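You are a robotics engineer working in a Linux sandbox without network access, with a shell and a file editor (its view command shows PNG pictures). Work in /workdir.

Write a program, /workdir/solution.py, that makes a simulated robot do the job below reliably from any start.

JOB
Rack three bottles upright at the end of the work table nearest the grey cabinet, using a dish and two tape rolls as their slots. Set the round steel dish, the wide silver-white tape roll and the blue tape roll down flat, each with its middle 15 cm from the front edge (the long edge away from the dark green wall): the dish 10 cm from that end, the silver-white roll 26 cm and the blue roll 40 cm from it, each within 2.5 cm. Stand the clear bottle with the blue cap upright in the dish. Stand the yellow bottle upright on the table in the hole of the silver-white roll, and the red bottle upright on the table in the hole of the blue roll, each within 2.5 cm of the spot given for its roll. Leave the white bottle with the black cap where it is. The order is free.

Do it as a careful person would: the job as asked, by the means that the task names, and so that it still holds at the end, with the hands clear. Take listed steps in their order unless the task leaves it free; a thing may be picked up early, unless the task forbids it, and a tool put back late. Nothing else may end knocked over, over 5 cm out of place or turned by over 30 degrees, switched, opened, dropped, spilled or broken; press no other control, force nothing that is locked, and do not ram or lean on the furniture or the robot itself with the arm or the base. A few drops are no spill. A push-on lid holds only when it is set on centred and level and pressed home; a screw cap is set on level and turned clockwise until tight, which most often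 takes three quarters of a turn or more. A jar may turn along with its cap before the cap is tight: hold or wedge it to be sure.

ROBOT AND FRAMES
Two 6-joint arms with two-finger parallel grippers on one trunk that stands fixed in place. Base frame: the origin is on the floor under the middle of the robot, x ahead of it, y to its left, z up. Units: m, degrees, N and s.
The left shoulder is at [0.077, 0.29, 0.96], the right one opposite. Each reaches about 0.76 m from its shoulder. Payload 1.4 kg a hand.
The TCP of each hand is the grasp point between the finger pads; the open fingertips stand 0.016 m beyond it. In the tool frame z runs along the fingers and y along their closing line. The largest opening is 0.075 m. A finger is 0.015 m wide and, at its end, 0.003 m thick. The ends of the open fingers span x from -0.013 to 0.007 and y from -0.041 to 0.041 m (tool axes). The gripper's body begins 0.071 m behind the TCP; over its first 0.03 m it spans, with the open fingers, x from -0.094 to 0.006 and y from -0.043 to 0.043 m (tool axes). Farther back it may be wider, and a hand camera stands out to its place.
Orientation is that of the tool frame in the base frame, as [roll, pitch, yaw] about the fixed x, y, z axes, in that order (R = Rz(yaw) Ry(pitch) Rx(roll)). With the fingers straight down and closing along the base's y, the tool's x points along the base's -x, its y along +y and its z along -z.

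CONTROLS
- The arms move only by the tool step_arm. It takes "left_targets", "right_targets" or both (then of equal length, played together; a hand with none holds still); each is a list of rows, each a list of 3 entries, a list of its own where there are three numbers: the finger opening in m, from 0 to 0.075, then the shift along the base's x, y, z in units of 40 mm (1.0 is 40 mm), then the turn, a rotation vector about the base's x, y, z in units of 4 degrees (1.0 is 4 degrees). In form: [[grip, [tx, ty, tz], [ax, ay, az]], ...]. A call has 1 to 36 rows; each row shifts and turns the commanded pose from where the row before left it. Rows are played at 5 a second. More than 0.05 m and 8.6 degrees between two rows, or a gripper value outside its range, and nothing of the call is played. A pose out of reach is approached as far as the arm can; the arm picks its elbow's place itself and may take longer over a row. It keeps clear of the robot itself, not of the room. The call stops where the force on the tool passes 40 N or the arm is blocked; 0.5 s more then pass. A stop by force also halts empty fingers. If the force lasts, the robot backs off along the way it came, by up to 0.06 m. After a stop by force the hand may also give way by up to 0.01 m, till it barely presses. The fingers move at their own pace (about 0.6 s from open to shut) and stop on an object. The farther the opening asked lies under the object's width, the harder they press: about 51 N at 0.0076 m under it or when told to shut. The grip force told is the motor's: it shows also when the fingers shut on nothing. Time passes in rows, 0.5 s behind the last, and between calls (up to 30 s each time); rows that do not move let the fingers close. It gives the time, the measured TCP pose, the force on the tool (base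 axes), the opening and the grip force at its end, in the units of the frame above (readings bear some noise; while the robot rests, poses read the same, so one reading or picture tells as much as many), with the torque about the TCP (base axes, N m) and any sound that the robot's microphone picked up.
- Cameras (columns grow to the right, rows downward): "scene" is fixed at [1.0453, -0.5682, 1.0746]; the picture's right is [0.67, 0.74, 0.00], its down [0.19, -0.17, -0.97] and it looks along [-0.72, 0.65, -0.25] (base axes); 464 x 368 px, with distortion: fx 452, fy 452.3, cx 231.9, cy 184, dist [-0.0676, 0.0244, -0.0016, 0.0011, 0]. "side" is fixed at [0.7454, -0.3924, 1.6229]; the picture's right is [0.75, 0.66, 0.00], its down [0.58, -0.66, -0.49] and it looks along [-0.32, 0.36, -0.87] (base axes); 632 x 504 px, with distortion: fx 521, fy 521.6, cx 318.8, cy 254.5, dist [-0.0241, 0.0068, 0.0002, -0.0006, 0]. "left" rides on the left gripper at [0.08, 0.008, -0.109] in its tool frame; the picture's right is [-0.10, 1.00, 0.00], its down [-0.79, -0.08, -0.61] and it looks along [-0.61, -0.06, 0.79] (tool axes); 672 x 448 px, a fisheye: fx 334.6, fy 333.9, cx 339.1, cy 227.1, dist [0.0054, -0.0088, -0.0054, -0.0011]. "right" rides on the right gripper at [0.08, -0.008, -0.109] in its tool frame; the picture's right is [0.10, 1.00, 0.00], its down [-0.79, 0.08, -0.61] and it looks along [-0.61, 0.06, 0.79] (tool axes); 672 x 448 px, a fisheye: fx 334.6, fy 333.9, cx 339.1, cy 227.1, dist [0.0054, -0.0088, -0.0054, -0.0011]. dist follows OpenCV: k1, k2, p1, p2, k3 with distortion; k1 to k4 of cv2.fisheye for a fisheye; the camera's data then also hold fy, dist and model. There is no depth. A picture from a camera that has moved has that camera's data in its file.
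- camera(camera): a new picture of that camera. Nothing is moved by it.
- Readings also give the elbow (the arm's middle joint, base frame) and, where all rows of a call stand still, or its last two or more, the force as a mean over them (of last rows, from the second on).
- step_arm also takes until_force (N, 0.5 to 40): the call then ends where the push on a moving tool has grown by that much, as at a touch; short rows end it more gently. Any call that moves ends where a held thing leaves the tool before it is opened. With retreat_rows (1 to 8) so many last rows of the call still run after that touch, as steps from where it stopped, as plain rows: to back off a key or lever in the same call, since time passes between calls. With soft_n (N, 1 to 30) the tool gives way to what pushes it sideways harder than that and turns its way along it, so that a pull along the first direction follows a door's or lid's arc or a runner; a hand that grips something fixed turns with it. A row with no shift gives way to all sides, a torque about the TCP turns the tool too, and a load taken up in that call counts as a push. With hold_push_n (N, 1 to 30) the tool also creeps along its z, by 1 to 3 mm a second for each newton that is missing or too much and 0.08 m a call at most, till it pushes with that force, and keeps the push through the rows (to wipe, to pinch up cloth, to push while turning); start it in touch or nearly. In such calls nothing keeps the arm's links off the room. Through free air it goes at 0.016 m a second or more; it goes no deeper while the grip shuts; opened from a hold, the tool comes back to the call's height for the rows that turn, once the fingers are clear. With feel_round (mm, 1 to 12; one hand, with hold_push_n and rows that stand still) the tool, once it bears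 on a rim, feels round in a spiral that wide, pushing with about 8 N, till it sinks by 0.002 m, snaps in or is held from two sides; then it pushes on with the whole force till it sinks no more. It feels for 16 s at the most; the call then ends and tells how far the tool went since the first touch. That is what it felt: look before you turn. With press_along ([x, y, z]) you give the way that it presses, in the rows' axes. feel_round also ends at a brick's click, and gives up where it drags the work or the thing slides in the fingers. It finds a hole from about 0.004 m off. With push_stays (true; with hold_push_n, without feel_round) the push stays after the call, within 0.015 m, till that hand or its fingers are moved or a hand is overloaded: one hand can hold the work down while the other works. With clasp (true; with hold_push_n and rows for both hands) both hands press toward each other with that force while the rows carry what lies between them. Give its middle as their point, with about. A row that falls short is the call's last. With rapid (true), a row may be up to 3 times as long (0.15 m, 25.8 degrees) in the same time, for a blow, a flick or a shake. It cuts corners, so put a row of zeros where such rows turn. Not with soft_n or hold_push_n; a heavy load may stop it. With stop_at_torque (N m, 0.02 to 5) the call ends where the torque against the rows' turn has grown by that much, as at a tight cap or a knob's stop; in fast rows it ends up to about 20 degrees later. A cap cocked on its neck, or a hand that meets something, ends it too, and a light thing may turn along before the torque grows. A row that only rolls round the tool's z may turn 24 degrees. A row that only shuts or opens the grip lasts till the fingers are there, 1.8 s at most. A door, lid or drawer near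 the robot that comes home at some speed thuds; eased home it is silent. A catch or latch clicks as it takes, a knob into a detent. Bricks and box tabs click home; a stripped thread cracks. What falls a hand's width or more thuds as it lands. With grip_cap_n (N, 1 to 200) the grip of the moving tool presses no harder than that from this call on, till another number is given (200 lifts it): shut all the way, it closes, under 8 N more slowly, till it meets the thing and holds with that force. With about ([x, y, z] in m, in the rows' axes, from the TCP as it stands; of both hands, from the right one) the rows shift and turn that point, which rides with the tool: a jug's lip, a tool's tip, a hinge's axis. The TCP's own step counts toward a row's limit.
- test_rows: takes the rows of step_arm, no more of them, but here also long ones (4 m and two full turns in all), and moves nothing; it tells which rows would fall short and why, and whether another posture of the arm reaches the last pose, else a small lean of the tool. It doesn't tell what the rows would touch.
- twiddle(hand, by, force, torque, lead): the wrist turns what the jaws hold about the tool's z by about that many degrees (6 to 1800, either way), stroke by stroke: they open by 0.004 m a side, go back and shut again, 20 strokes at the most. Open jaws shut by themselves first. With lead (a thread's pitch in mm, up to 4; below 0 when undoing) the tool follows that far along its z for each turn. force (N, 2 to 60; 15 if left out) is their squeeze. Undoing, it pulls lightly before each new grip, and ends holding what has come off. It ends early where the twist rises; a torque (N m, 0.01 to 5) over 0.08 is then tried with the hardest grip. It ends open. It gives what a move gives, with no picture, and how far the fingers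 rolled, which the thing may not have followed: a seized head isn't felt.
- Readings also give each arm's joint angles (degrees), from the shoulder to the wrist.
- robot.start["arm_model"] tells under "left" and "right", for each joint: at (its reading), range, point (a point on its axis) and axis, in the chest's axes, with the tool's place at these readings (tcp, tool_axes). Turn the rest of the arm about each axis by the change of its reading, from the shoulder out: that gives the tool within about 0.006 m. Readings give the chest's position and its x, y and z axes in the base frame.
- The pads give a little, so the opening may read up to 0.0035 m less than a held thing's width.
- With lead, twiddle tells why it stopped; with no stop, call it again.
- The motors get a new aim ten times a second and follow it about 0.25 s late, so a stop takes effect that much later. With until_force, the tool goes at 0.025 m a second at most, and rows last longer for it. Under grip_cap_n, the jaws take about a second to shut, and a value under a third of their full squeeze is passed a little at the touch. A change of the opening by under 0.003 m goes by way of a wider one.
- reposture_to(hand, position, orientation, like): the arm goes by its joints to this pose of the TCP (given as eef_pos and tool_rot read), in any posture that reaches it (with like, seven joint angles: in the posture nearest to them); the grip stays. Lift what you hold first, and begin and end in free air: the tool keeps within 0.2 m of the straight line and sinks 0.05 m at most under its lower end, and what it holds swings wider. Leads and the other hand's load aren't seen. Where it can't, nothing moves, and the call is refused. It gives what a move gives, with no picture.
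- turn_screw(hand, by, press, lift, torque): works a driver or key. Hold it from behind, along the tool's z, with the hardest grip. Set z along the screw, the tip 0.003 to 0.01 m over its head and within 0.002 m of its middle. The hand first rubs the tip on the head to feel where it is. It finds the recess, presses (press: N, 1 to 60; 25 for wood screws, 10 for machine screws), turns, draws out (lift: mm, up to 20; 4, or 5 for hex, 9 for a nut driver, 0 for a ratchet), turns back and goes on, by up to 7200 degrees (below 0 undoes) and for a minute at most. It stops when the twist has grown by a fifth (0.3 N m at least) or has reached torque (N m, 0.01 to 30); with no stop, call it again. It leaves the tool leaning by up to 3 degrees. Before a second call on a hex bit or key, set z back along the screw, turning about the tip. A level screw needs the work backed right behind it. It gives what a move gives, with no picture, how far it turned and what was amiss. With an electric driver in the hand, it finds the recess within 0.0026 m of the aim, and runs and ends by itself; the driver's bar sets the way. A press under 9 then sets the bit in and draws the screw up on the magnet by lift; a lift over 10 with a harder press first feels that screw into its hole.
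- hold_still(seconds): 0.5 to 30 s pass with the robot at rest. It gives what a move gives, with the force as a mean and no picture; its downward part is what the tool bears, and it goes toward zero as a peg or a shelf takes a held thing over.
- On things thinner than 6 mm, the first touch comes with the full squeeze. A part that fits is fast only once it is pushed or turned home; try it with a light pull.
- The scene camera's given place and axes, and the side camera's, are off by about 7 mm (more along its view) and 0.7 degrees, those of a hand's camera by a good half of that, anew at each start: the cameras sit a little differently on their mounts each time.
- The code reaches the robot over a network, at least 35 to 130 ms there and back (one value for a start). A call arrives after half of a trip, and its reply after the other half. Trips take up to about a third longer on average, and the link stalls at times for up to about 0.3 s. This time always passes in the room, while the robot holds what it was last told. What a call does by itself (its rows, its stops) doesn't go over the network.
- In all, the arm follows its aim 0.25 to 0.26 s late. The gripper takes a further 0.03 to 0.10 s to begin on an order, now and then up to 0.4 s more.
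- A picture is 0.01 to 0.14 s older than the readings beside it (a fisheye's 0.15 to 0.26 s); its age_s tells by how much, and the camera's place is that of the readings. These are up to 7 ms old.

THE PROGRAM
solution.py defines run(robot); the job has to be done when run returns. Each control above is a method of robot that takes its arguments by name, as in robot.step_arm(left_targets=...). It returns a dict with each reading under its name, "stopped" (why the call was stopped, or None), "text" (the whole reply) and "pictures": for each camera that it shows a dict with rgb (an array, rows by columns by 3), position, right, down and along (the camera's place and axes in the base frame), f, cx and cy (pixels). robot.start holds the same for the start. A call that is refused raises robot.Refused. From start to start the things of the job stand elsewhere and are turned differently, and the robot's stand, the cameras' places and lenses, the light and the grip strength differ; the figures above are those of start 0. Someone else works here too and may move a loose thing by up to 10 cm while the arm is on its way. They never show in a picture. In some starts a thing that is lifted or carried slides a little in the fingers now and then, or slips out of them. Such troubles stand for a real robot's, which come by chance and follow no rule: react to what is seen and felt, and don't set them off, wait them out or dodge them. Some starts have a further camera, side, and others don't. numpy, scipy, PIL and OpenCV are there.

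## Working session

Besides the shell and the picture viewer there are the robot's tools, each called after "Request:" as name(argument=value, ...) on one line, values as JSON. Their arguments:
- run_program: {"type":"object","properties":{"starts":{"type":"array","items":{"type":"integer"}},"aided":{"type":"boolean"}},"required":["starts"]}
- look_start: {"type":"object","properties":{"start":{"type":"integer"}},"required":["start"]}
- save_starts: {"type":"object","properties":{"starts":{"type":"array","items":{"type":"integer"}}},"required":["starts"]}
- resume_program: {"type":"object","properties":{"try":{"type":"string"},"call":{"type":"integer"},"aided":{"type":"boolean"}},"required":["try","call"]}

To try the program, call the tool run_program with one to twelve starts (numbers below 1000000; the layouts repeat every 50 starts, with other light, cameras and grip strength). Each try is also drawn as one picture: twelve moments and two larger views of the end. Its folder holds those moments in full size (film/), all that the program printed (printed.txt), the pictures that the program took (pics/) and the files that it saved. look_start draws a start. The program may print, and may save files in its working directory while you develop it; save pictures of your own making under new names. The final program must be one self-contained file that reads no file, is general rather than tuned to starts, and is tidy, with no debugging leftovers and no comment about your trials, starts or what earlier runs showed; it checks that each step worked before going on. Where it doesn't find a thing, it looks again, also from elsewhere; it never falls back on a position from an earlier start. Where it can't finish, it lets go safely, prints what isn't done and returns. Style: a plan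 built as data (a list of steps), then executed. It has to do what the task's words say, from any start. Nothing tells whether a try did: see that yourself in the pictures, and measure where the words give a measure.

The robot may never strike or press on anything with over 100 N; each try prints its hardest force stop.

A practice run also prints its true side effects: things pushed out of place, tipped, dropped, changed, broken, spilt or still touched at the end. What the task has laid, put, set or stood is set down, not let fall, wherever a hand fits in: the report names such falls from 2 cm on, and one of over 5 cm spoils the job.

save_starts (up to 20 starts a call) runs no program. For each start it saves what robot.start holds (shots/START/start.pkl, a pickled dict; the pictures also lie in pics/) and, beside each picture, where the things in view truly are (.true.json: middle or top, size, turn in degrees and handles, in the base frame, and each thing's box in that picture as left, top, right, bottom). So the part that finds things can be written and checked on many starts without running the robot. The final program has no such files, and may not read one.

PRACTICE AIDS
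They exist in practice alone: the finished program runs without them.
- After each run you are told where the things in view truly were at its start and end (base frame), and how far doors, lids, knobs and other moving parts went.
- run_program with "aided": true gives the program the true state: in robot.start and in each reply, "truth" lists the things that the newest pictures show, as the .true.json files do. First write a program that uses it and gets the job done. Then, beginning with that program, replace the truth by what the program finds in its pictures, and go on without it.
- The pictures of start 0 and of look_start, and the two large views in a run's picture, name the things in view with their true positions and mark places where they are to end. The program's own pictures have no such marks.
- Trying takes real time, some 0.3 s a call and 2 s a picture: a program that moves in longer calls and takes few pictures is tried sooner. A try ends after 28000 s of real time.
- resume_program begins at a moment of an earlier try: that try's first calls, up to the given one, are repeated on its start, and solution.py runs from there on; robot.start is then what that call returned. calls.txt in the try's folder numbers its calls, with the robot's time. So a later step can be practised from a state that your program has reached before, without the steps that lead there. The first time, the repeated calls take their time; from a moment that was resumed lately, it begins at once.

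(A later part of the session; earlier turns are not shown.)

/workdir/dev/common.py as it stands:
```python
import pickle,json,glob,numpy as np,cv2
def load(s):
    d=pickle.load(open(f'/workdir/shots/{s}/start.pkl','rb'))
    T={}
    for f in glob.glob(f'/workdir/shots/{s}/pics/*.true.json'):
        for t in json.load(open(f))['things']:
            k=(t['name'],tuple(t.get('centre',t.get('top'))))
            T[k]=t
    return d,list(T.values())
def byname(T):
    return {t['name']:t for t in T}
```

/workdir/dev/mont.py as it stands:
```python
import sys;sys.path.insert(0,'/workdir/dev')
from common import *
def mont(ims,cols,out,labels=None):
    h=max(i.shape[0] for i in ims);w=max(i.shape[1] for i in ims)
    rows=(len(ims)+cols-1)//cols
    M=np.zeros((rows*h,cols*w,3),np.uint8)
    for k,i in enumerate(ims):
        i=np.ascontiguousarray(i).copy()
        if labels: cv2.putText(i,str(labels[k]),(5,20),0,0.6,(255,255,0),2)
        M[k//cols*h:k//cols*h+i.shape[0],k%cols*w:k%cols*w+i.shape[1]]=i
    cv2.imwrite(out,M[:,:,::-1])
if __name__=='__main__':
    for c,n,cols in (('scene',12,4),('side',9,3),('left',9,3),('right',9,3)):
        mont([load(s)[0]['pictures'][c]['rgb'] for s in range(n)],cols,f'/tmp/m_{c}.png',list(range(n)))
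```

View /tmp/m_scene.png

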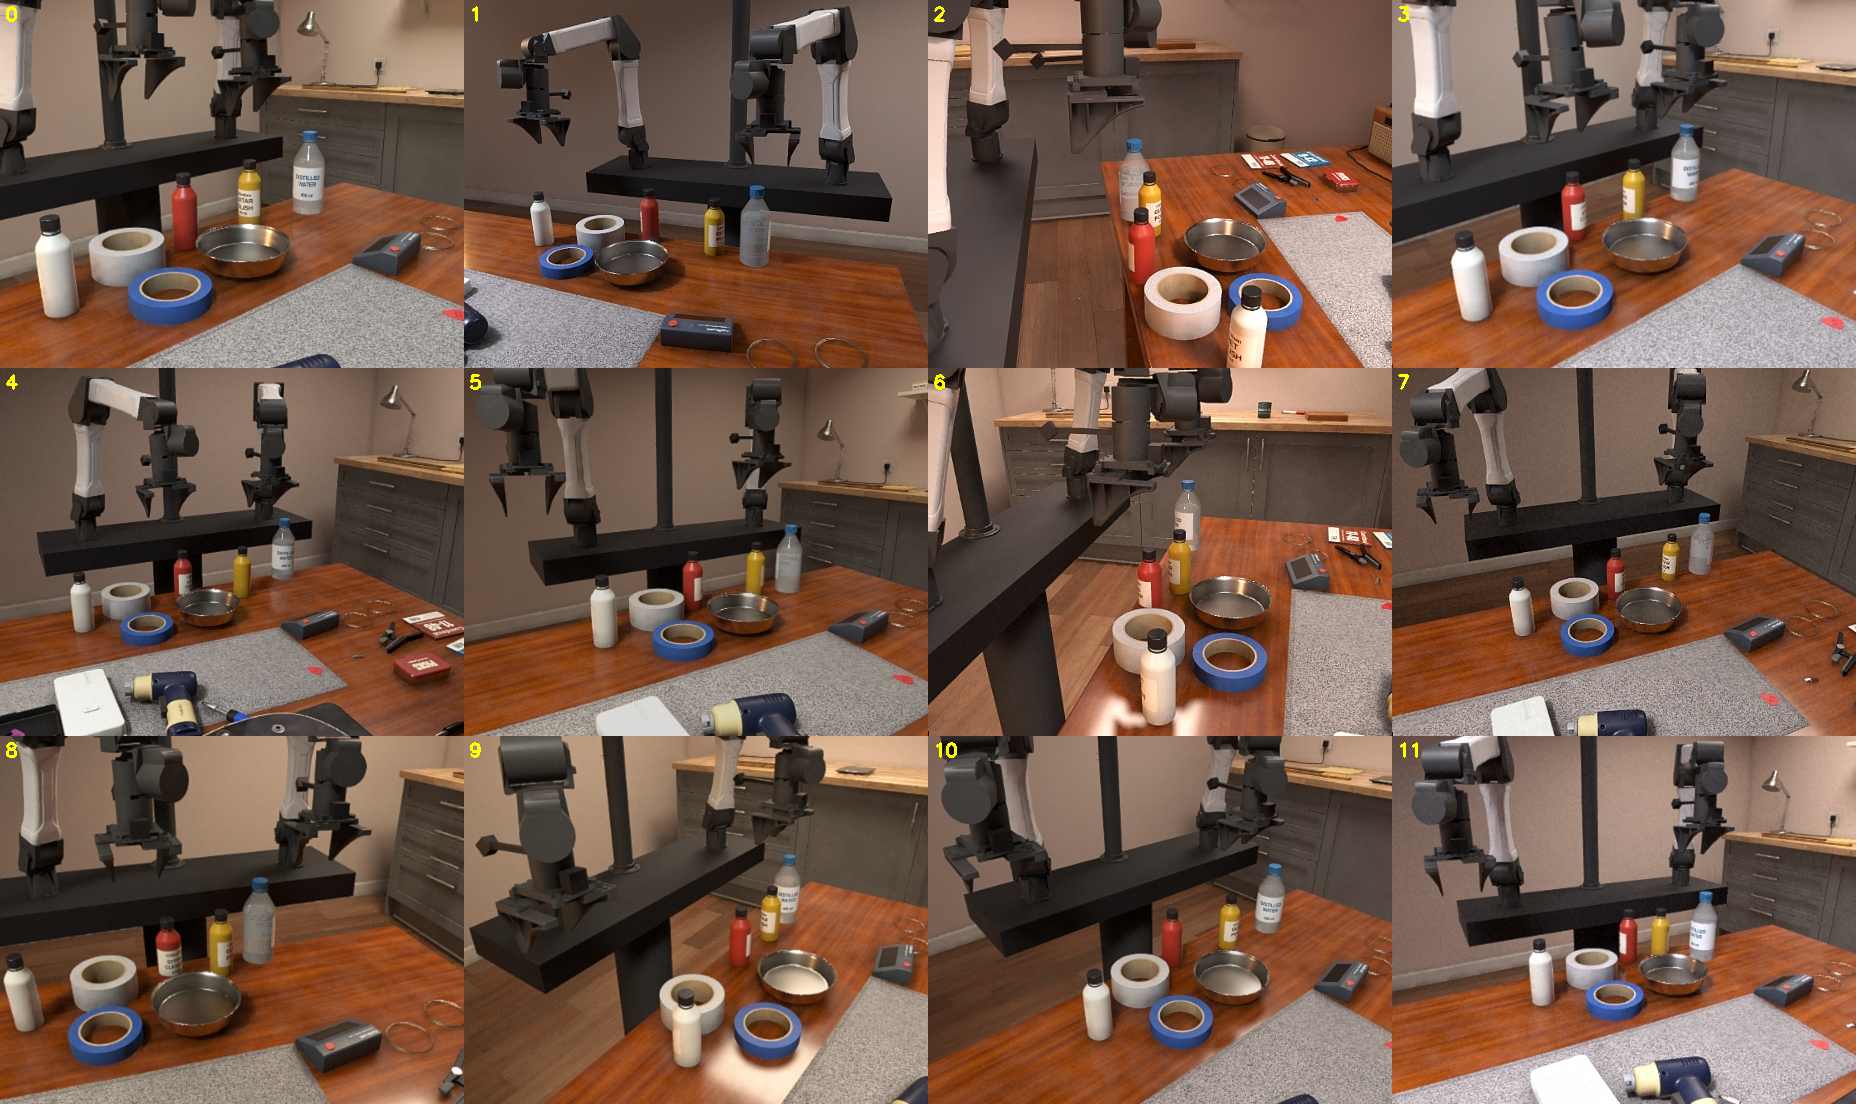

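View /tmp/m_side.png

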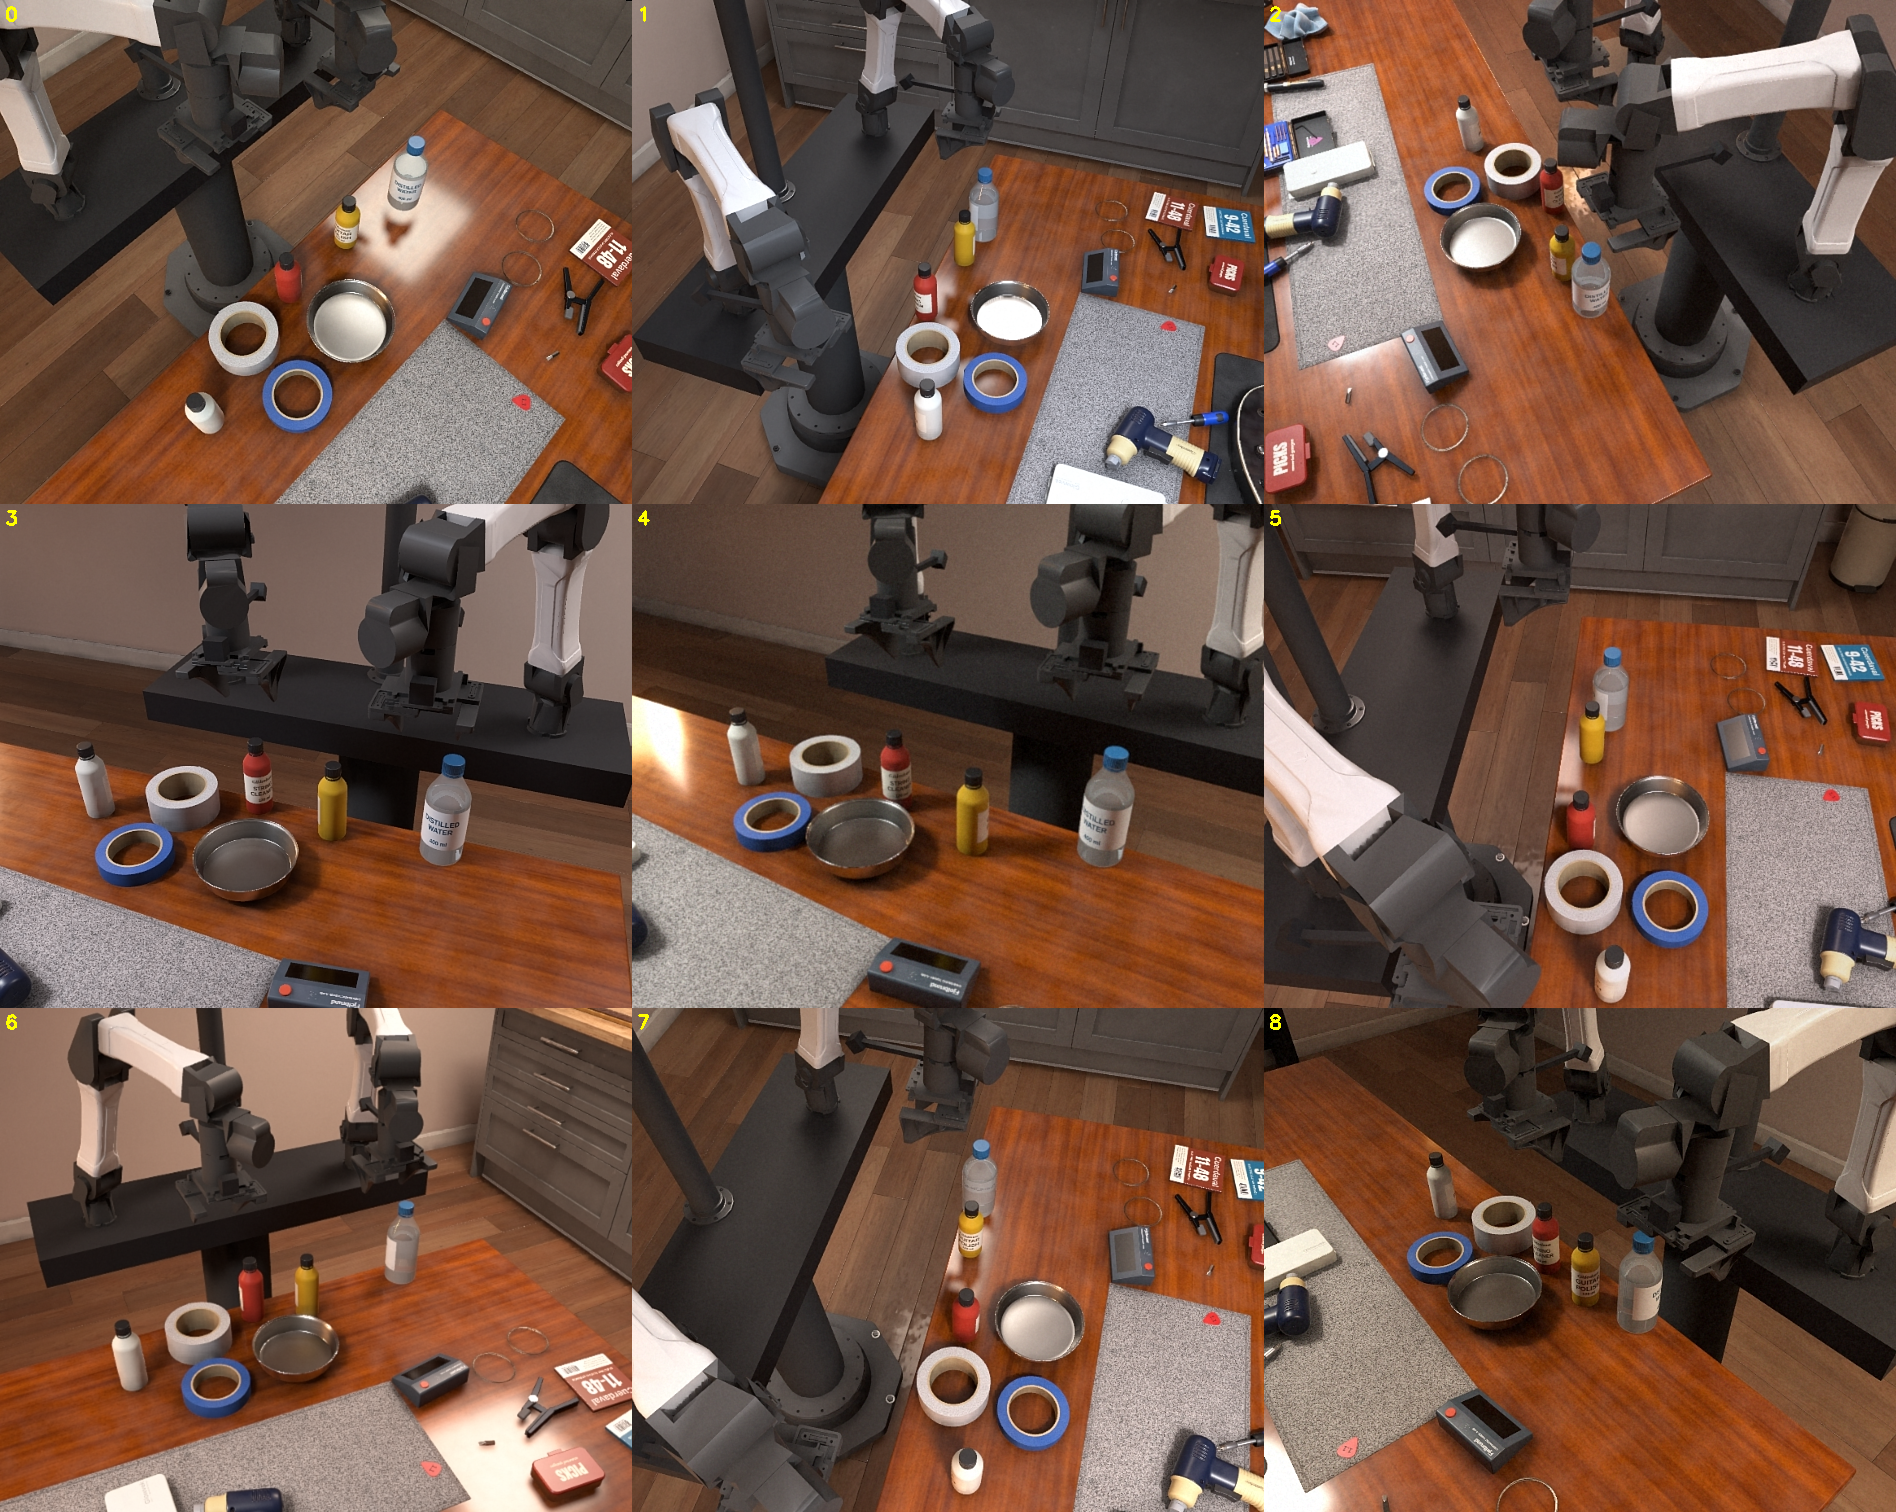

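View /tmp/m_left.png

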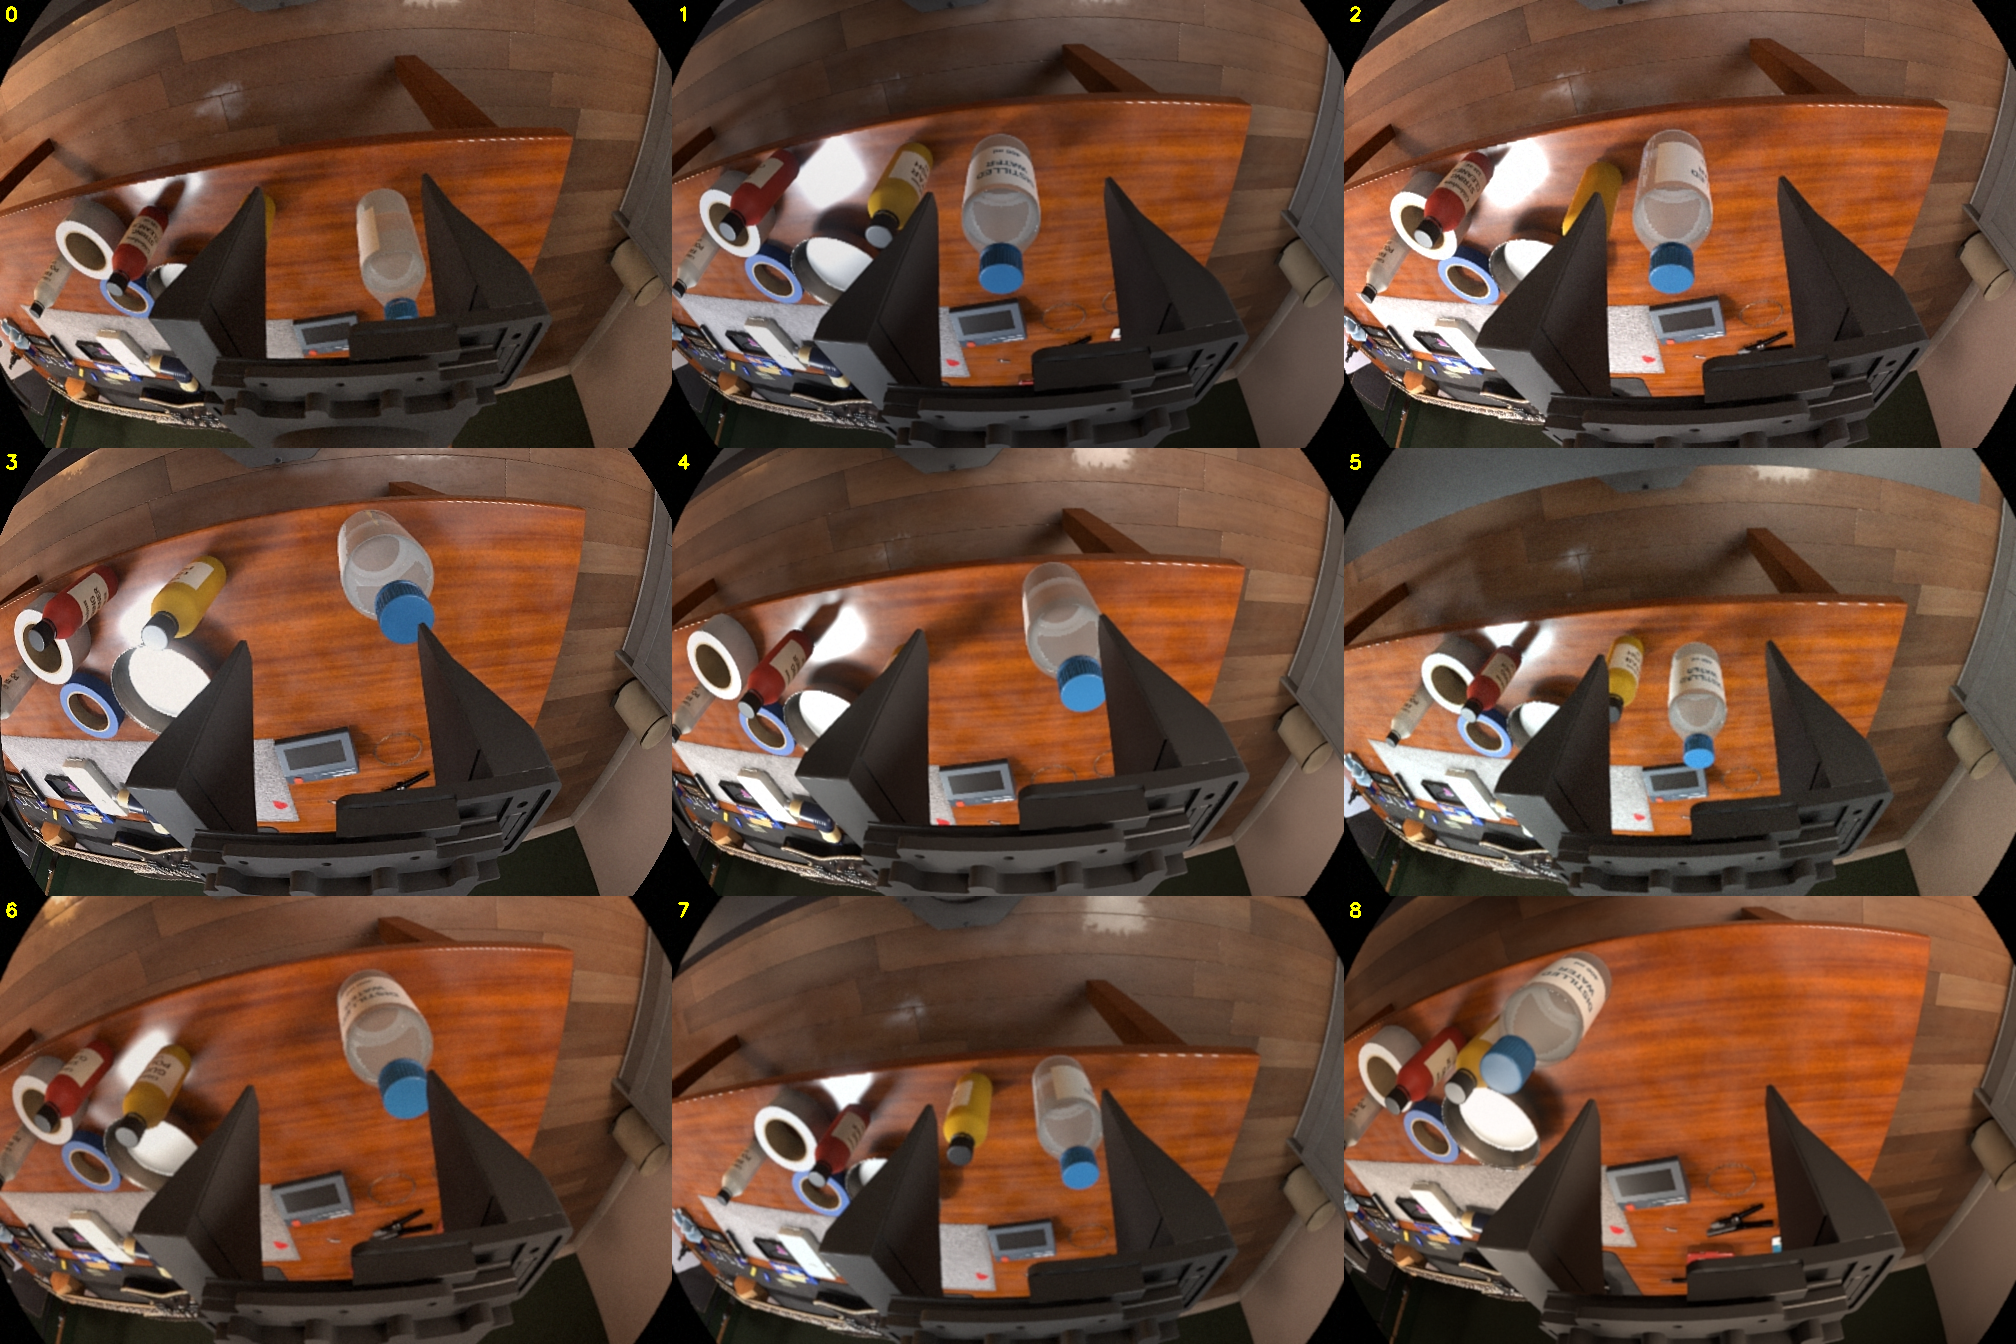

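View /tmp/m_right.png

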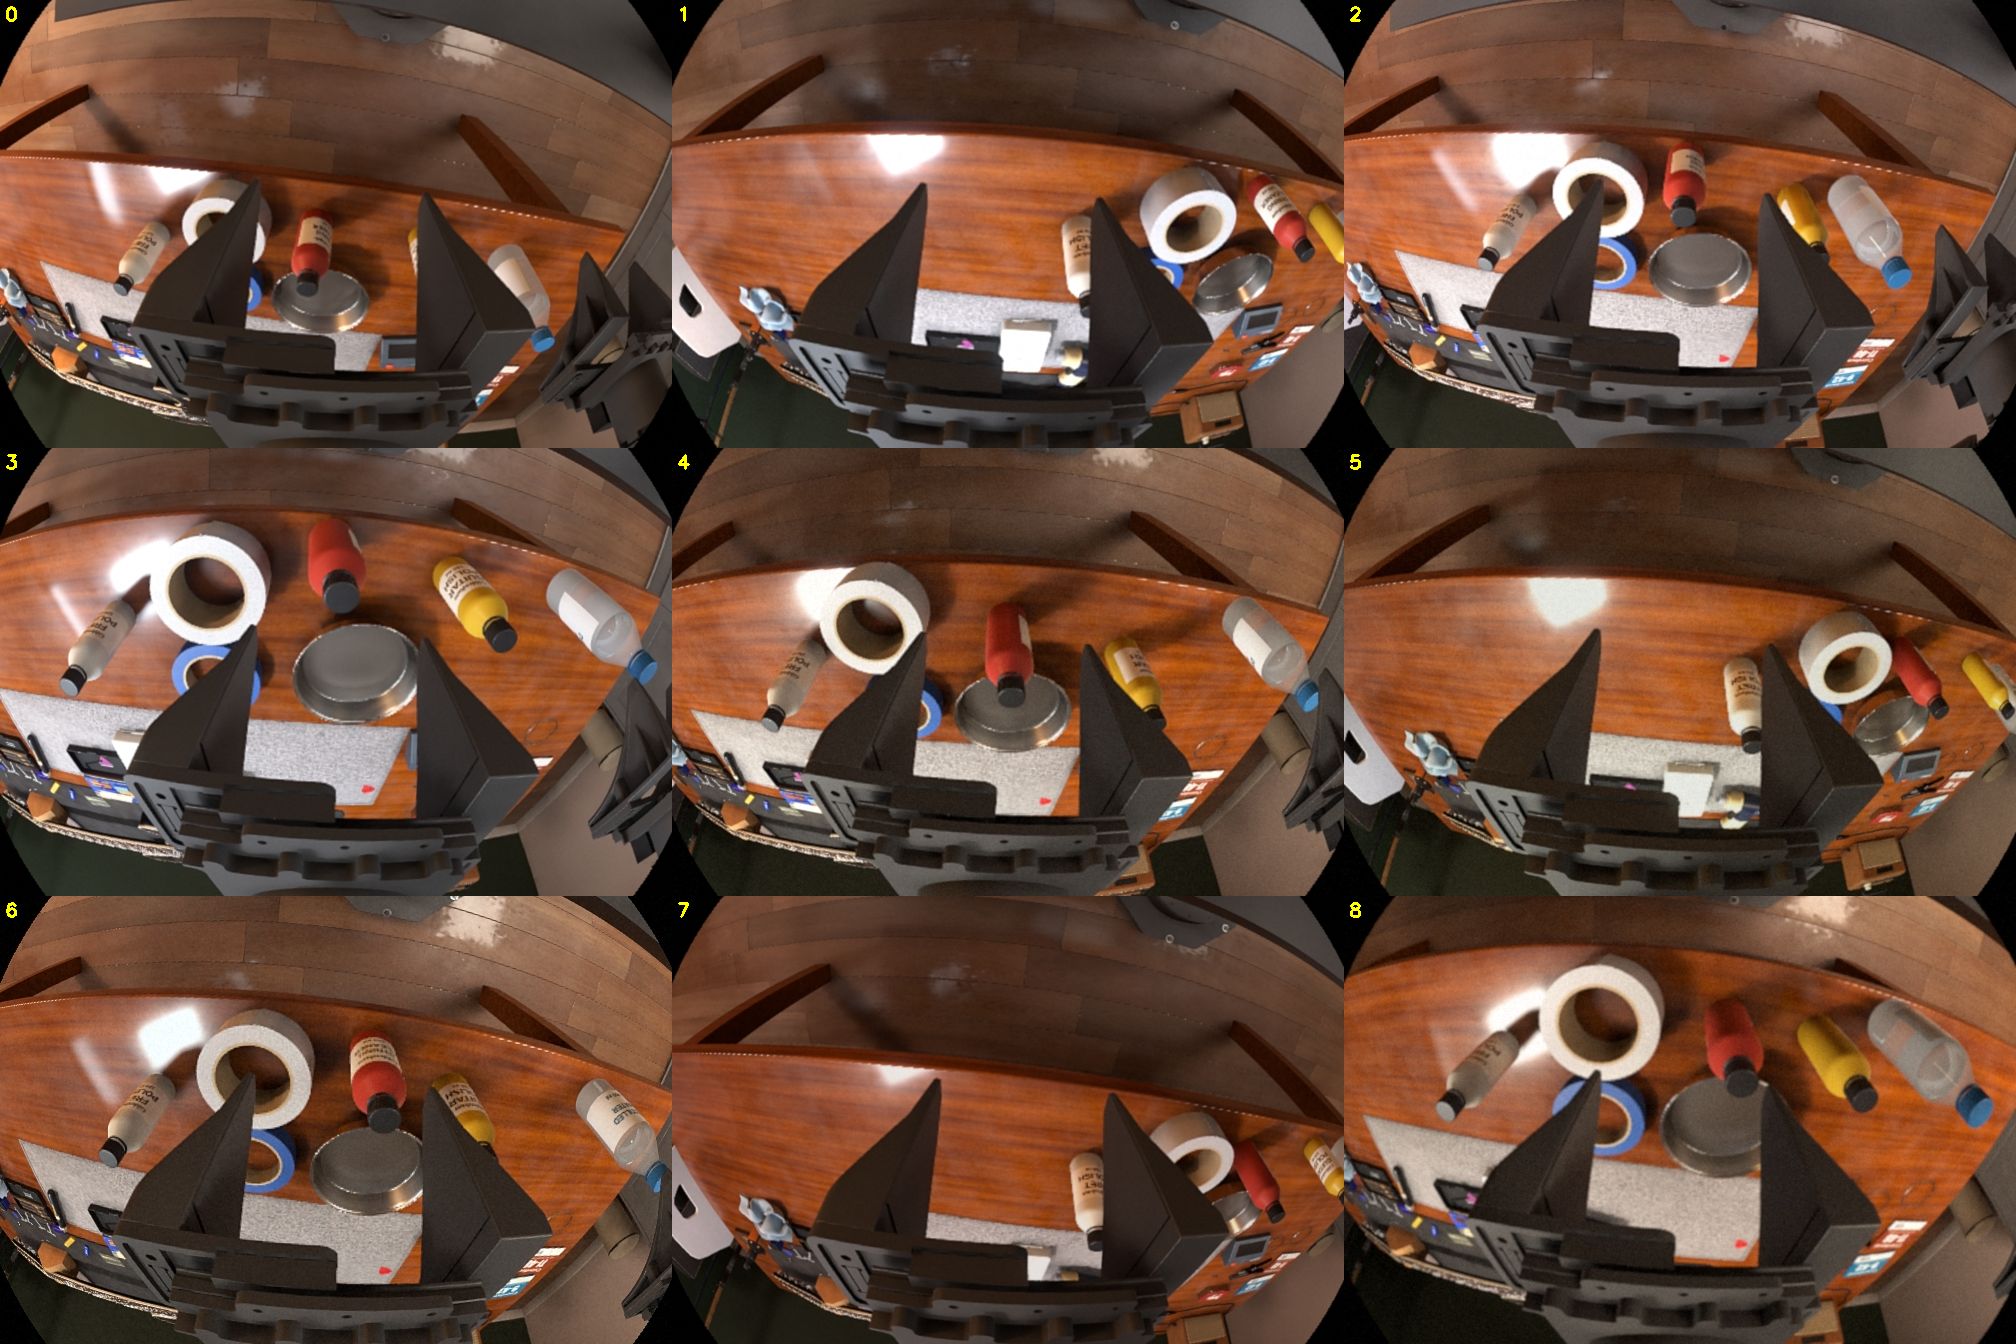

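```bash
cd /workdir; cat > solution.py <<'E'
import numpy as np, pickle, time
from scipy.spatial.transform import Rotation as Rot
def Rof(r): return Rot.from_euler('xyz',r,degrees=True).as_matrix()
DOWN=np.diag([-1.,1,-1])
def Rz(a): return Rot.from_euler('z',a,degrees=True).as_matrix()
def Ry(a): return Rot.from_euler('y',a,degrees=True).as_matrix()
def run(robot):
    st={'r':robot.start}
    log=[('start',robot.start)]
    cmd={h:(np.array(robot.start[h+'_eef_pos']),Rof(robot.start[h+'_tool_rot'])) for h in('left','right')}
    def move(h,p,R,g=0.075):
        p0,R0=cmd[h]; d=np.array(p)-p0; w=Rot.from_matrix(R@R0.T).as_rotvec(degrees=True)
        n=int(max(1,np.ceil(np.linalg.norm(d)/0.03),np.ceil(np.linalg.norm(w)/7)))
        rows=[[g,list(d/n/0.04),list(w/n/4)]]*n+[[g,[0,0,0],[0,0,0]]]*2
        t=time.time()
        r=robot.step_arm(**{h+'_targets':rows}); cmd[h]=(np.array(p),R)
        print(h,'err',(np.array(r[h+'_eef_pos'])-p).round(4),Rot.from_matrix(Rof(r[h+'_tool_rot'])@R.T).as_rotvec(degrees=True).round(1),r['stopped'],r[h+'_ft_force'],r[h+'_joint angles'],list(r['pictures']),r['clock'],round(time.time()-t,1))
        return r
    def look(c):
        t=time.time(); r=robot.camera(camera=c); log.append((c,r)); print('look',c,r.get('clock'),round(time.time()-t,1)); return r
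    r=move('left',[0.35,0.3,1.02],DOWN); print(r['text']); print(list(r))
    r=look('left'); print(r['text']); print(list(r))
    print(robot.test_rows(left_targets=[[0.075,[10,0,0],[0,0,0]]]))
    for h,p,R,g in [
        ('right',[0.3,-0.4,1.02],DOWN,0.075),
        ('left',[0.48,0.3,1.02],Ry(-15)@DOWN,0.075),
        ('left',[0.48,0.3,0.85],DOWN,0.075),
        ('left',[0.48,0.3,0.85],DOWN,0.04),
        ('left',[0.48,0.3,0.85],DOWN,0.0),
        ('left',[0.48,0.3,1.0],DOWN,0.075),
        ('left',[0.42,0.124,0.98],Rz(-30)@DOWN,0.075),
        ('left',[0.40,0.03,0.98],Rz(-40)@DOWN,0.075),
        ('left',[0.47,-0.05,0.98],Rz(-40)@Ry(-20)@Rz(90)@DOWN,0.075),
        ('left',[0.47,-0.05,0.98],Rz(-40)@Ry(-20)@DOWN,0.075),
        ('left',[0.47,-0.05,0.98],Rz(-40)@Ry(-20)@Rz(-90)@DOWN,0.075),
        ('left',[0.35,0.3,1.02],DOWN,0.075),
        ('right',[0.40,-0.25,0.98],DOWN,0.075),
        ('right',[0.50,-0.25,0.98],DOWN,0.075),
        ('right',[0.50,-0.22,0.87],DOWN,0.075),
        ('right',[0.50,-0.22,0.98],DOWN,0.075),
        ('right',[0.38,-0.138,0.95],DOWN,0.075),
        ('right',[0.50,-0.05,0.98],Rz(30)@Ry(-15)@DOWN,0.075),
        ]:
        r=move(h,p,R,g); log.append(('move',r))
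        if h not in r['pictures']: look(h)
    pickle.dump(log,open('log.pkl','wb'))
E
```

```text
(no output)
```

Request:
run_program(starts=[1], aided=true)

```text
start 1: the program ran to its end; ended at 44 s after 39 calls; force stops 0; side effects: none; picture: runs/003_start1/film.png
truly, at the start (base frame, m): steel parts dish middle [0.515, -0.11, 0.781], turned -90.0 degrees; work table middle [0.83, -0.425, 0.38], turned -90.0 degrees; distilled water bottle middle [0.39, 0.124, 0.844], turned -106.0 degrees; stock parts dish top [0.515, -0.11, 0.774], turned -90.0 degrees; duct tape middle [0.4, -0.25, 0.784], turned -90.0 degrees; guitar polish bottle middle [0.377, 0.03, 0.824], turned 171.0 degrees; masking tape middle [0.53, -0.26, 0.772], turned -90.0 degrees; string cleaner bottle middle [0.354, -0.138, 0.824], turned -50.0 degrees; bottle cap middle [0.39, 0.124, 0.923], turned -106.0 degrees; bottle cap middle [0.377, 0.03, 0.883], turned 171.0 degrees; bottle cap middle [0.45, -0.38, 0.883], turned -90.0 degrees; fret polish bottle middle [0.45, -0.38, 0.824], turned -90.0 degrees; bottle cap middle [0.354, -0.138, 0.883], turned -50.0 degrees; bench tuner middle [0.66, 0.075, 0.777], turned -82.0 degrees; old string coil middle [0.65, 0.295, 0.762], turned -90.0 degrees; old string coil middle [0.68, 0.195, 0.762], turned -90.0 degrees
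truly, at the end (base frame, m): steel parts dish middle [0.515, -0.11, 0.781], turned -90.0 degrees; work table middle [0.83, -0.425, 0.38], turned -90.0 degrees; distilled water bottle middle [0.39, 0.124, 0.844], turned -106.0 degrees; stock parts dish top [0.515, -0.11, 0.774], turned -90.0 degrees; duct tape middle [0.4, -0.25, 0.784], turned -90.0 degrees; guitar polish bottle middle [0.377, 0.03, 0.824], turned 171.0 degrees; masking tape middle [0.53, -0.26, 0.772], turned -90.0 degrees; string cleaner bottle middle [0.354, -0.138, 0.824], turned -50.0 degrees; bottle cap middle [0.377, 0.03, 0.883], turned 171.0 degrees; bottle cap middle [0.354, -0.138, 0.883], turned -50.0 degrees; bottle cap middle [0.39, 0.124, 0.923], turned -106.0 degrees; tuner power button middle [0.689, 0.043, 0.795], slid to -0.0 (shut 0.0, open 0.002); bench tuner middle [0.66, 0.075, 0.777], turned -82.0 degrees; bottle cap middle [0.45, -0.38, 0.883], turned -90.0 degrees; old string coil middle [0.65, 0.295, 0.762], turned -90.0 degrees; fret polish bottle middle [0.45, -0.38, 0.824], turned -90.0 degrees
truly, parts that move: tuner power button slides from 0 (shut) to 2 (open) mm: -0 at the start, -0 to -0 on the way, -0 at the end; winder chuck turns from 0 (shut) to 360 (open) degrees: -0 at the start, -0 to -0 on the way, -0 at the end; winder direction switch slides from -2 (shut) to 2 (open) mm: -2 at the start, -2 to -2 on the way, -2 at the end
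ne 1.1
left err [-0.003  -0.0012  0.002 ] [ 0.1  0.1 -0.1] None [3.7, -0.2, 2.4] [0.2, 31.7, 0.0, 53.3, 80.1, 90.1, 0.1] [] 5.9 1.9
look left None 1.4
left err [ 0.0007 -0.0016  0.0047] [ 0.1 -0.5 -0.1] None [-1.3, -0.1, 1.4] [0.3, 47.4, 0.0, 66.3, 65.9, 90.2, 0.2] [] 8.1 2.2
look left None 1.4
left err [ 0.0007 -0.0012  0.0047] [ 0.1 -0.5  0. ] None [-0.7, 0.2, 1.4] [0.2, 47.4, 0.0, 66.3, 65.9, 90.1, 0.2] [] 9.5 1.2
look left None 1.1
left err [ 0.0006 -0.0012  0.0042] [ 0.1 -0.4  0. ] None [-4.0, 0.2, 0.3] [0.2, 47.5, 0.0, 66.3, 65.9, 90.1, 0.2] [] 11.0 1.3
look left None 1.3
left err [-0.0019 -0.0012 -0.0497] [ 0.1 -0.4  0.1] None [6.5, -0.2, 1.3] [0.2, 47.2, 0.0, 44.8, 87.6, 90.1, 0.2] [] 12.8 1.9
look left None 1.2
left err [-0.0041  0.0026 -0.0461] [-0.  -0.1  0.1] None [-3.3, 1.6, -1.6] [26.4, 39.4, 0.0, 62.1, 78.4, 90.0, -3.5] [] 15.2 2.5
look left None 1.5
left err [ 0.0003  0.0011 -0.0449] [-0.7 -0.5 -0.2] None [-6.0, 3.9, -2.0] [38.4, 51.9, 0.0, 39.7, 87.6, 89.8, -1.7] [] 17.0 1.7
look left None 1.5
left err [-0.0017  0.0028 -0.055 ] [0.6 0.7 0.1] None [5.9, -3.1, 0.5] [35.2, 45.0, 0.0, 57.6, 58.3, 88.5, 85.6] [] 20.9 3.1
look left None 1.3
left err [-0.0011  0.0019 -0.0468] [-5.4  3.2 16.8] None [0.9, -0.2, 0.2] [38.9, 62.9, 0.0, 19.4, 76.6, 89.7, 16.9] [] 23.7 2.9
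look left None 1.4
left err [-0.0018  0.0025 -0.0564] [-4.2  5.  16.5] None [5.3, -5.9, 0.9] [45.1, 49.7, 0.0, 48.4, 62.9, 91.1, -67.5] [] 27.3 3.9
look left None 1.2
left err [-0.0031  0.0023 -0.0521] [ 0.3 -0.5 17. ] None [0.2, 0.4, -0.6] [-2.5, 12.1, 0.0, 93.9, 73.6, 90.3, 14.5] [] 32.1 4.2
look left None 1.3
right err [-0.0036 -0.0025  0.0026] [-0.1  0.1  0.2] None [-5.0, -2.1, -1.2] [7.2, 25.3, 0.0, 73.0, 81.8, 90.1, 7.0] [] 34.5 2.4
look right None 1.2
right err [-0.0591  0.0004  0.0019] [ 0.  -0.4  0.1] None [1.6, 1.9, 0.8] [6.8, 37.2, 0.0, 54.7, 87.8, 90.0, 6.7] [] 35.6 0.9
look right None 1.1
right err [-0.0572 -0.0023  0.0041] [ 0.1 -0.9  0.1] None [-0.6, -1.4, 0.9] [10.3, 38.2, 0.0, 77.6, 63.3, 90.0, 10.3] [] 37.4 1.9
look right None 1.4
right err [-0.0609 -0.0018 -0.0067] [-0.1  0.7  0. ] None [-0.3, -0.3, -1.8] [10.5, 38.8, 0.0, 54.2, 87.8, 90.0, 10.5] [] 39.2 1.7
look right None 1.2
right err [-0.0563  0.0003 -0.0045] [0.1 0.1 0.1] None [3.6, 1.2, 2.0] [27.7, 17.1, 0.0, 92.7, 70.3, 89.9, 27.6] [] 41.2 1.5
look right None 1.1
right err [-0.0558 -0.0011  0.0013] [ 0.3 -0.4 -0.3] None [1.2, 0.8, 1.8] [32.9, 40.7, 0.0, 48.3, 75.6, 90.8, 3.1] [] 43.5 2.0
look right None 1.3
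```

```bash
cd /workdir; ls runs runs/003_start1 runs/003_start1/pics | head -40; head -c 3000 runs/003_start1/printed.txt; head runs/003_start1/calls.txt | cut -c1-200; python3 -c "
import pickle
L=pickle.load(open('runs/003_start1/log.pkl','rb'))
for k,r in L:
    if k=='move': print([l for l in r['text'].split('\n') if not l.startswith(('left_','right_','chest','clock'))],[a for a in r if not a.startswith(('left_','right_','chest','clock'))])
"
```

```text
runs:
003_start1

runs/003_start1:
calls.txt
film
film.png
log.pkl
pics
printed.txt
solution.py

runs/003_start1/pics:
000_left.json
000_left.png
000_right.json
000_right.png
000_scene.json
000_scene.png
000_side.json
000_side.png
002_left.json
002_left.png
005_right.json
005_right.png
008_left.json
008_left.png
010_left.json
010_left.png
012_left.json
012_left.png
015_left.json
015_left.png
017_left.json
017_left.png
019_left.json
019_left.png
022_left.json
022_left.png
024_left.json
left err [-0.0007  0.0008 -0.0005] [ 0.6 -0.1  0.3] None [-3.2, 0.7, -2.3] [0.1, 14.1, 0.0, 79.6, 86.2, 90.6, 0.4] [] 2.2 1.9
clock: 2.2
left_eef_pos: [0.3493, 0.3008, 1.0195]
left_tool_rot: [179.4, 0.1, -179.7]
left_ft_force: [-3.2, 0.7, -2.3]
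left_mean force: [-5.16, 0.1, -2.65]
left_wrist_torque: [0.09, -0.06, 0.05]
left_finger_gap: 0.0749
left_gripper_force: 0.0
left_joint angles: [0.1, 14.1, 0.0, 79.6, 86.2, 90.6, 0.4]
left_elbow: [0.1452, 0.3, 1.216]
right_eef_pos: [0.2638, -0.4634, 0.978]
right_tool_rot: [-179.3, -0.1, 179.8]
right_ft_force: [0.9, 0.0, -0.5]
right_mean force: [0.34, -0.03, 0.15]
right_wrist_torque: [0.0, 0.03, 0.0]
right_finger_gap: 0.0749
right_gripper_force: 0.0
right_joint angles: [-33.1, 5.1, 0.0, 99.7, 74.9, 90.6, -32.9]
right_elbow: [0.096, -0.3239, 1.223]
left joints allow a turn about the tool's z of: [120.0, -120.0]
chest position: [-0.0001, -0.0001, 0.9601]
chest axes: [[1.0, 0.0, 0.0], [0.0, 1.0, 0.0], [0.0, 0.0, 1.0]]
['stopped', 'text', 'clock', 'left_eef_pos', 'left_tool_rot', 'left_ft_force', 'left_mean force', 'left_wrist_torque', 'left_finger_gap', 'left_gripper_force', 'left_joint angles', 'left_elbow', 'right_eef_pos', 'right_tool_rot', 'right_ft_force', 'right_mean force', 'right_wrist_torque', 'right_finger_gap', 'right_gripper_force', 'right_joint angles', 'right_elbow', "left joints allow a turn about the tool's z of", 'chest position', 'chest axes', 'truth', 'pictures']
look left None 1.4
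taken
['stopped', 'text', 'taken', 'truth', 'pictures']
{'stopped': None, 'text': 'left hand would fall short: row 1 (row 1: joint 4 at its end (1 is at the shoulder); short by 0.377 m and 0.0 degrees; no clear posture reaches the last pose from here)', 'left hand would fall short': 'row 1 (row 1: joint 4 at its end (1 is at the shoulder); short by 0.377 m and 0.0 degrees; no clear posture reaches the last pose from here)', 'truth': [{'name': 'steel parts dish', 'centre': [0.515, -0.11, 0.781], 'size': [0.15, 0.146, 0.042], 'yaw': -90.0, 'tilt': 0, 'foot_top_z': [0.76, 0.802]}, {'name': 'work table', 'centre': [0.83, -0.425, 0.38], 'size': [1.71, 1.0, 0.76], 'yaw': -90.0, 'tilt': 0, 'foot_top_z': [0.0, 0.76]}, {'name': 'distilled water bottle', 'centre': [0.39, 0.124, 0.844], 'size': [0.064, 0.064, 0.168], 'yaw': -106.0, 'tilt': 0, 'foot_top_z': [0.76, 0.928]}, {'name': 'stock parts dish', 'top': [0.515, -0.11, 0.774], 'size': [0.094, 0.094], 'yaw': -90.0}, {'name': 'duct tape', 'centre': [0.4, -0.25, 0.784], 'size': [0.115, 0.115, 0.048], 'yaw': -90.0, 'tilt': 0, 'foot_top_z': [0.76, 0.808]}, {'name': 'guitar polish bottle', 'centre': [0.377, 0.03, 0.824], 'size': [0.044, 0.044, 0.128], 'yaw': 171.0, 'tilt': 0, 'foot_top_z': [0.76, 0.888]}, {'name': 'masking tape', 'centre': [0.53, -0.26, 0.772], 'size': [0.112, 0.112, 0.025], 'yaw': -90.0, 'tilt': 0, 'foot_top_z': [0.76, 0.785]}, {'name': 'string cleaner bottle', 'centre': [0.354, -0.138, 0.824], 'size': [0.044, 0.044, 0.128], 'yaw': -50.0, 'tilt': 0, 'foot_top_z1 2.2 s step_arm
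2 2.2 s camera
3 2.3 s test_rows
4 3.9 s step_arm
5 3.9 s camera
6 5.9 s step_arm
7 5.9 s camera
8 8.1 s step_arm
9 8.2 s camera
10 9.5 s step_arm
["right joints allow a turn about the tool's z of: [150.0, -100.0]"] ['stopped', 'text', "right joints allow a turn about the tool's z of", 'truth', 'pictures']
["left joints allow a turn about the tool's z of: [120.0, -120.0]"] ['stopped', 'text', "left joints allow a turn about the tool's z of", 'truth', 'pictures']
["left joints allow a turn about the tool's z of: [120.0, -120.0]"] ['stopped', 'text', "left joints allow a turn about the tool's z of", 'truth', 'pictures']
["left joints allow a turn about the tool's z of: [120.0, -120.0]"] ['stopped', 'text', "left joints allow a turn about the tool's z of", 'truth', 'pictures']
["left joints allow a turn about the tool's z of: [120.0, -120.0]"] ['stopped', 'text', "left joints allow a turn about the tool's z of", 'truth', 'pictures']
['left hand out of reach, approached as far as the arm can: row 5 (row 5: joint 4 at its end (1 is at the shoulder); short by 0.023 m and 0.0 degrees)', "left joints allow a turn about the tool's z of: [120.0, -120.0]"] ['stopped', 'text', 'left hand out of reach, approached as far as the arm can', "left joints allow a turn about the tool's z of", 'truth', 'pictures']
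["left joints allow a turn about the tool's z of: [110.0, -120.0]"] ['stopped', 'text', "left joints allow a turn about the tool's z of", 'truth', 'pictures']
["left joints allow a turn about the tool's z of: [120.0, -120.0]"] ['stopped', 'text', "left joints allow a turn about the tool's z of", 'truth', 'pictures']
["left joints allow a turn about the tool's z of: [60.0, -30.0]"] ['stopped', 'text', "left joints allow a turn about the tool's z of", 'truth', 'pictures']
["left hand out of reach, approached as far as the arm can: row 11 (row 11: the arm can't take that pose from this posture; short by 0.002 m and 3.0 degrees)", "left joints allow a turn about the tool's z of: [0.0, -10.0]"] ['stopped', 'text', 'left hand out of reach, approached as far as the arm can', "left joints allow a turn about the tool's z of", 'truth', 'pictures']
["left joints allow a turn about the tool's z of: [50.0, -40.0]"] ['stopped', 'text', "left joints allow a turn about the tool's z of", 'truth', 'pictures']
["left joints allow a turn about the tool's z of: [140.0, -100.0]"] ['stopped', 'text', "left joints allow a turn about the tool's z of", 'truth', 'pictures']
["right joints allow a turn about the tool's z of: [110.0, -130.0]"] ['stopped', 'text', "right joints allow a turn about the tool's z of", 'truth', 'pictures']
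['right hand out of reach, approached as far as the arm can: row 2 (row 2: joint 4 at its end (1 is at the shoulder); short by 0.007 m and 0.0 degrees)', "right joints allow a turn about the tool's z of: [110.0, -130.0]"] ['stopped', 'text', 'right hand out of reach, approached as far as the arm can', "right joints allow a turn about the tool's z of", 'truth', 'pictures']
["right joints allow a turn about the tool's z of: [110.0, -130.0]"] ['stopped', 'text', "right joints allow a turn about the tool's z of", 'truth', 'pictures']
["right joints allow a turn about the tool's z of: [110.0, 0.0]"] ['stopped', 'text', "right joints allow a turn about the tool's z of", 'truth', 'pictures']
["right joints allow a turn about the tool's z of: [90.0, -150.0]"] ['stopped', 'text', "right joints allow a turn about the tool's z of", 'truth', 'pictures']
["right joints allow a turn about the tool's z of: [120.0, -120.0]"] ['stopped', 'text', "right joints allow a turn about the tool's z of", 'truth', 'pictures']
```

```bash
cd /workdir; python3 -c "
import sys;sys.path.insert(0,'dev')
from mont import *
L=pickle.load(open('runs/003_start1/log.pkl','rb'))
ims=[(k,r['pictures'][k]['rgb']) for k,r in L if k in('left','right')]
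sel=[3,4,5,7,8,9,15,16,17]
mont([ims[i][1] for i in sel],3,'/tmp/m.png',[f'{i}{ims[i][0]}' for i in sel])
"
```

```text
(no output)
```

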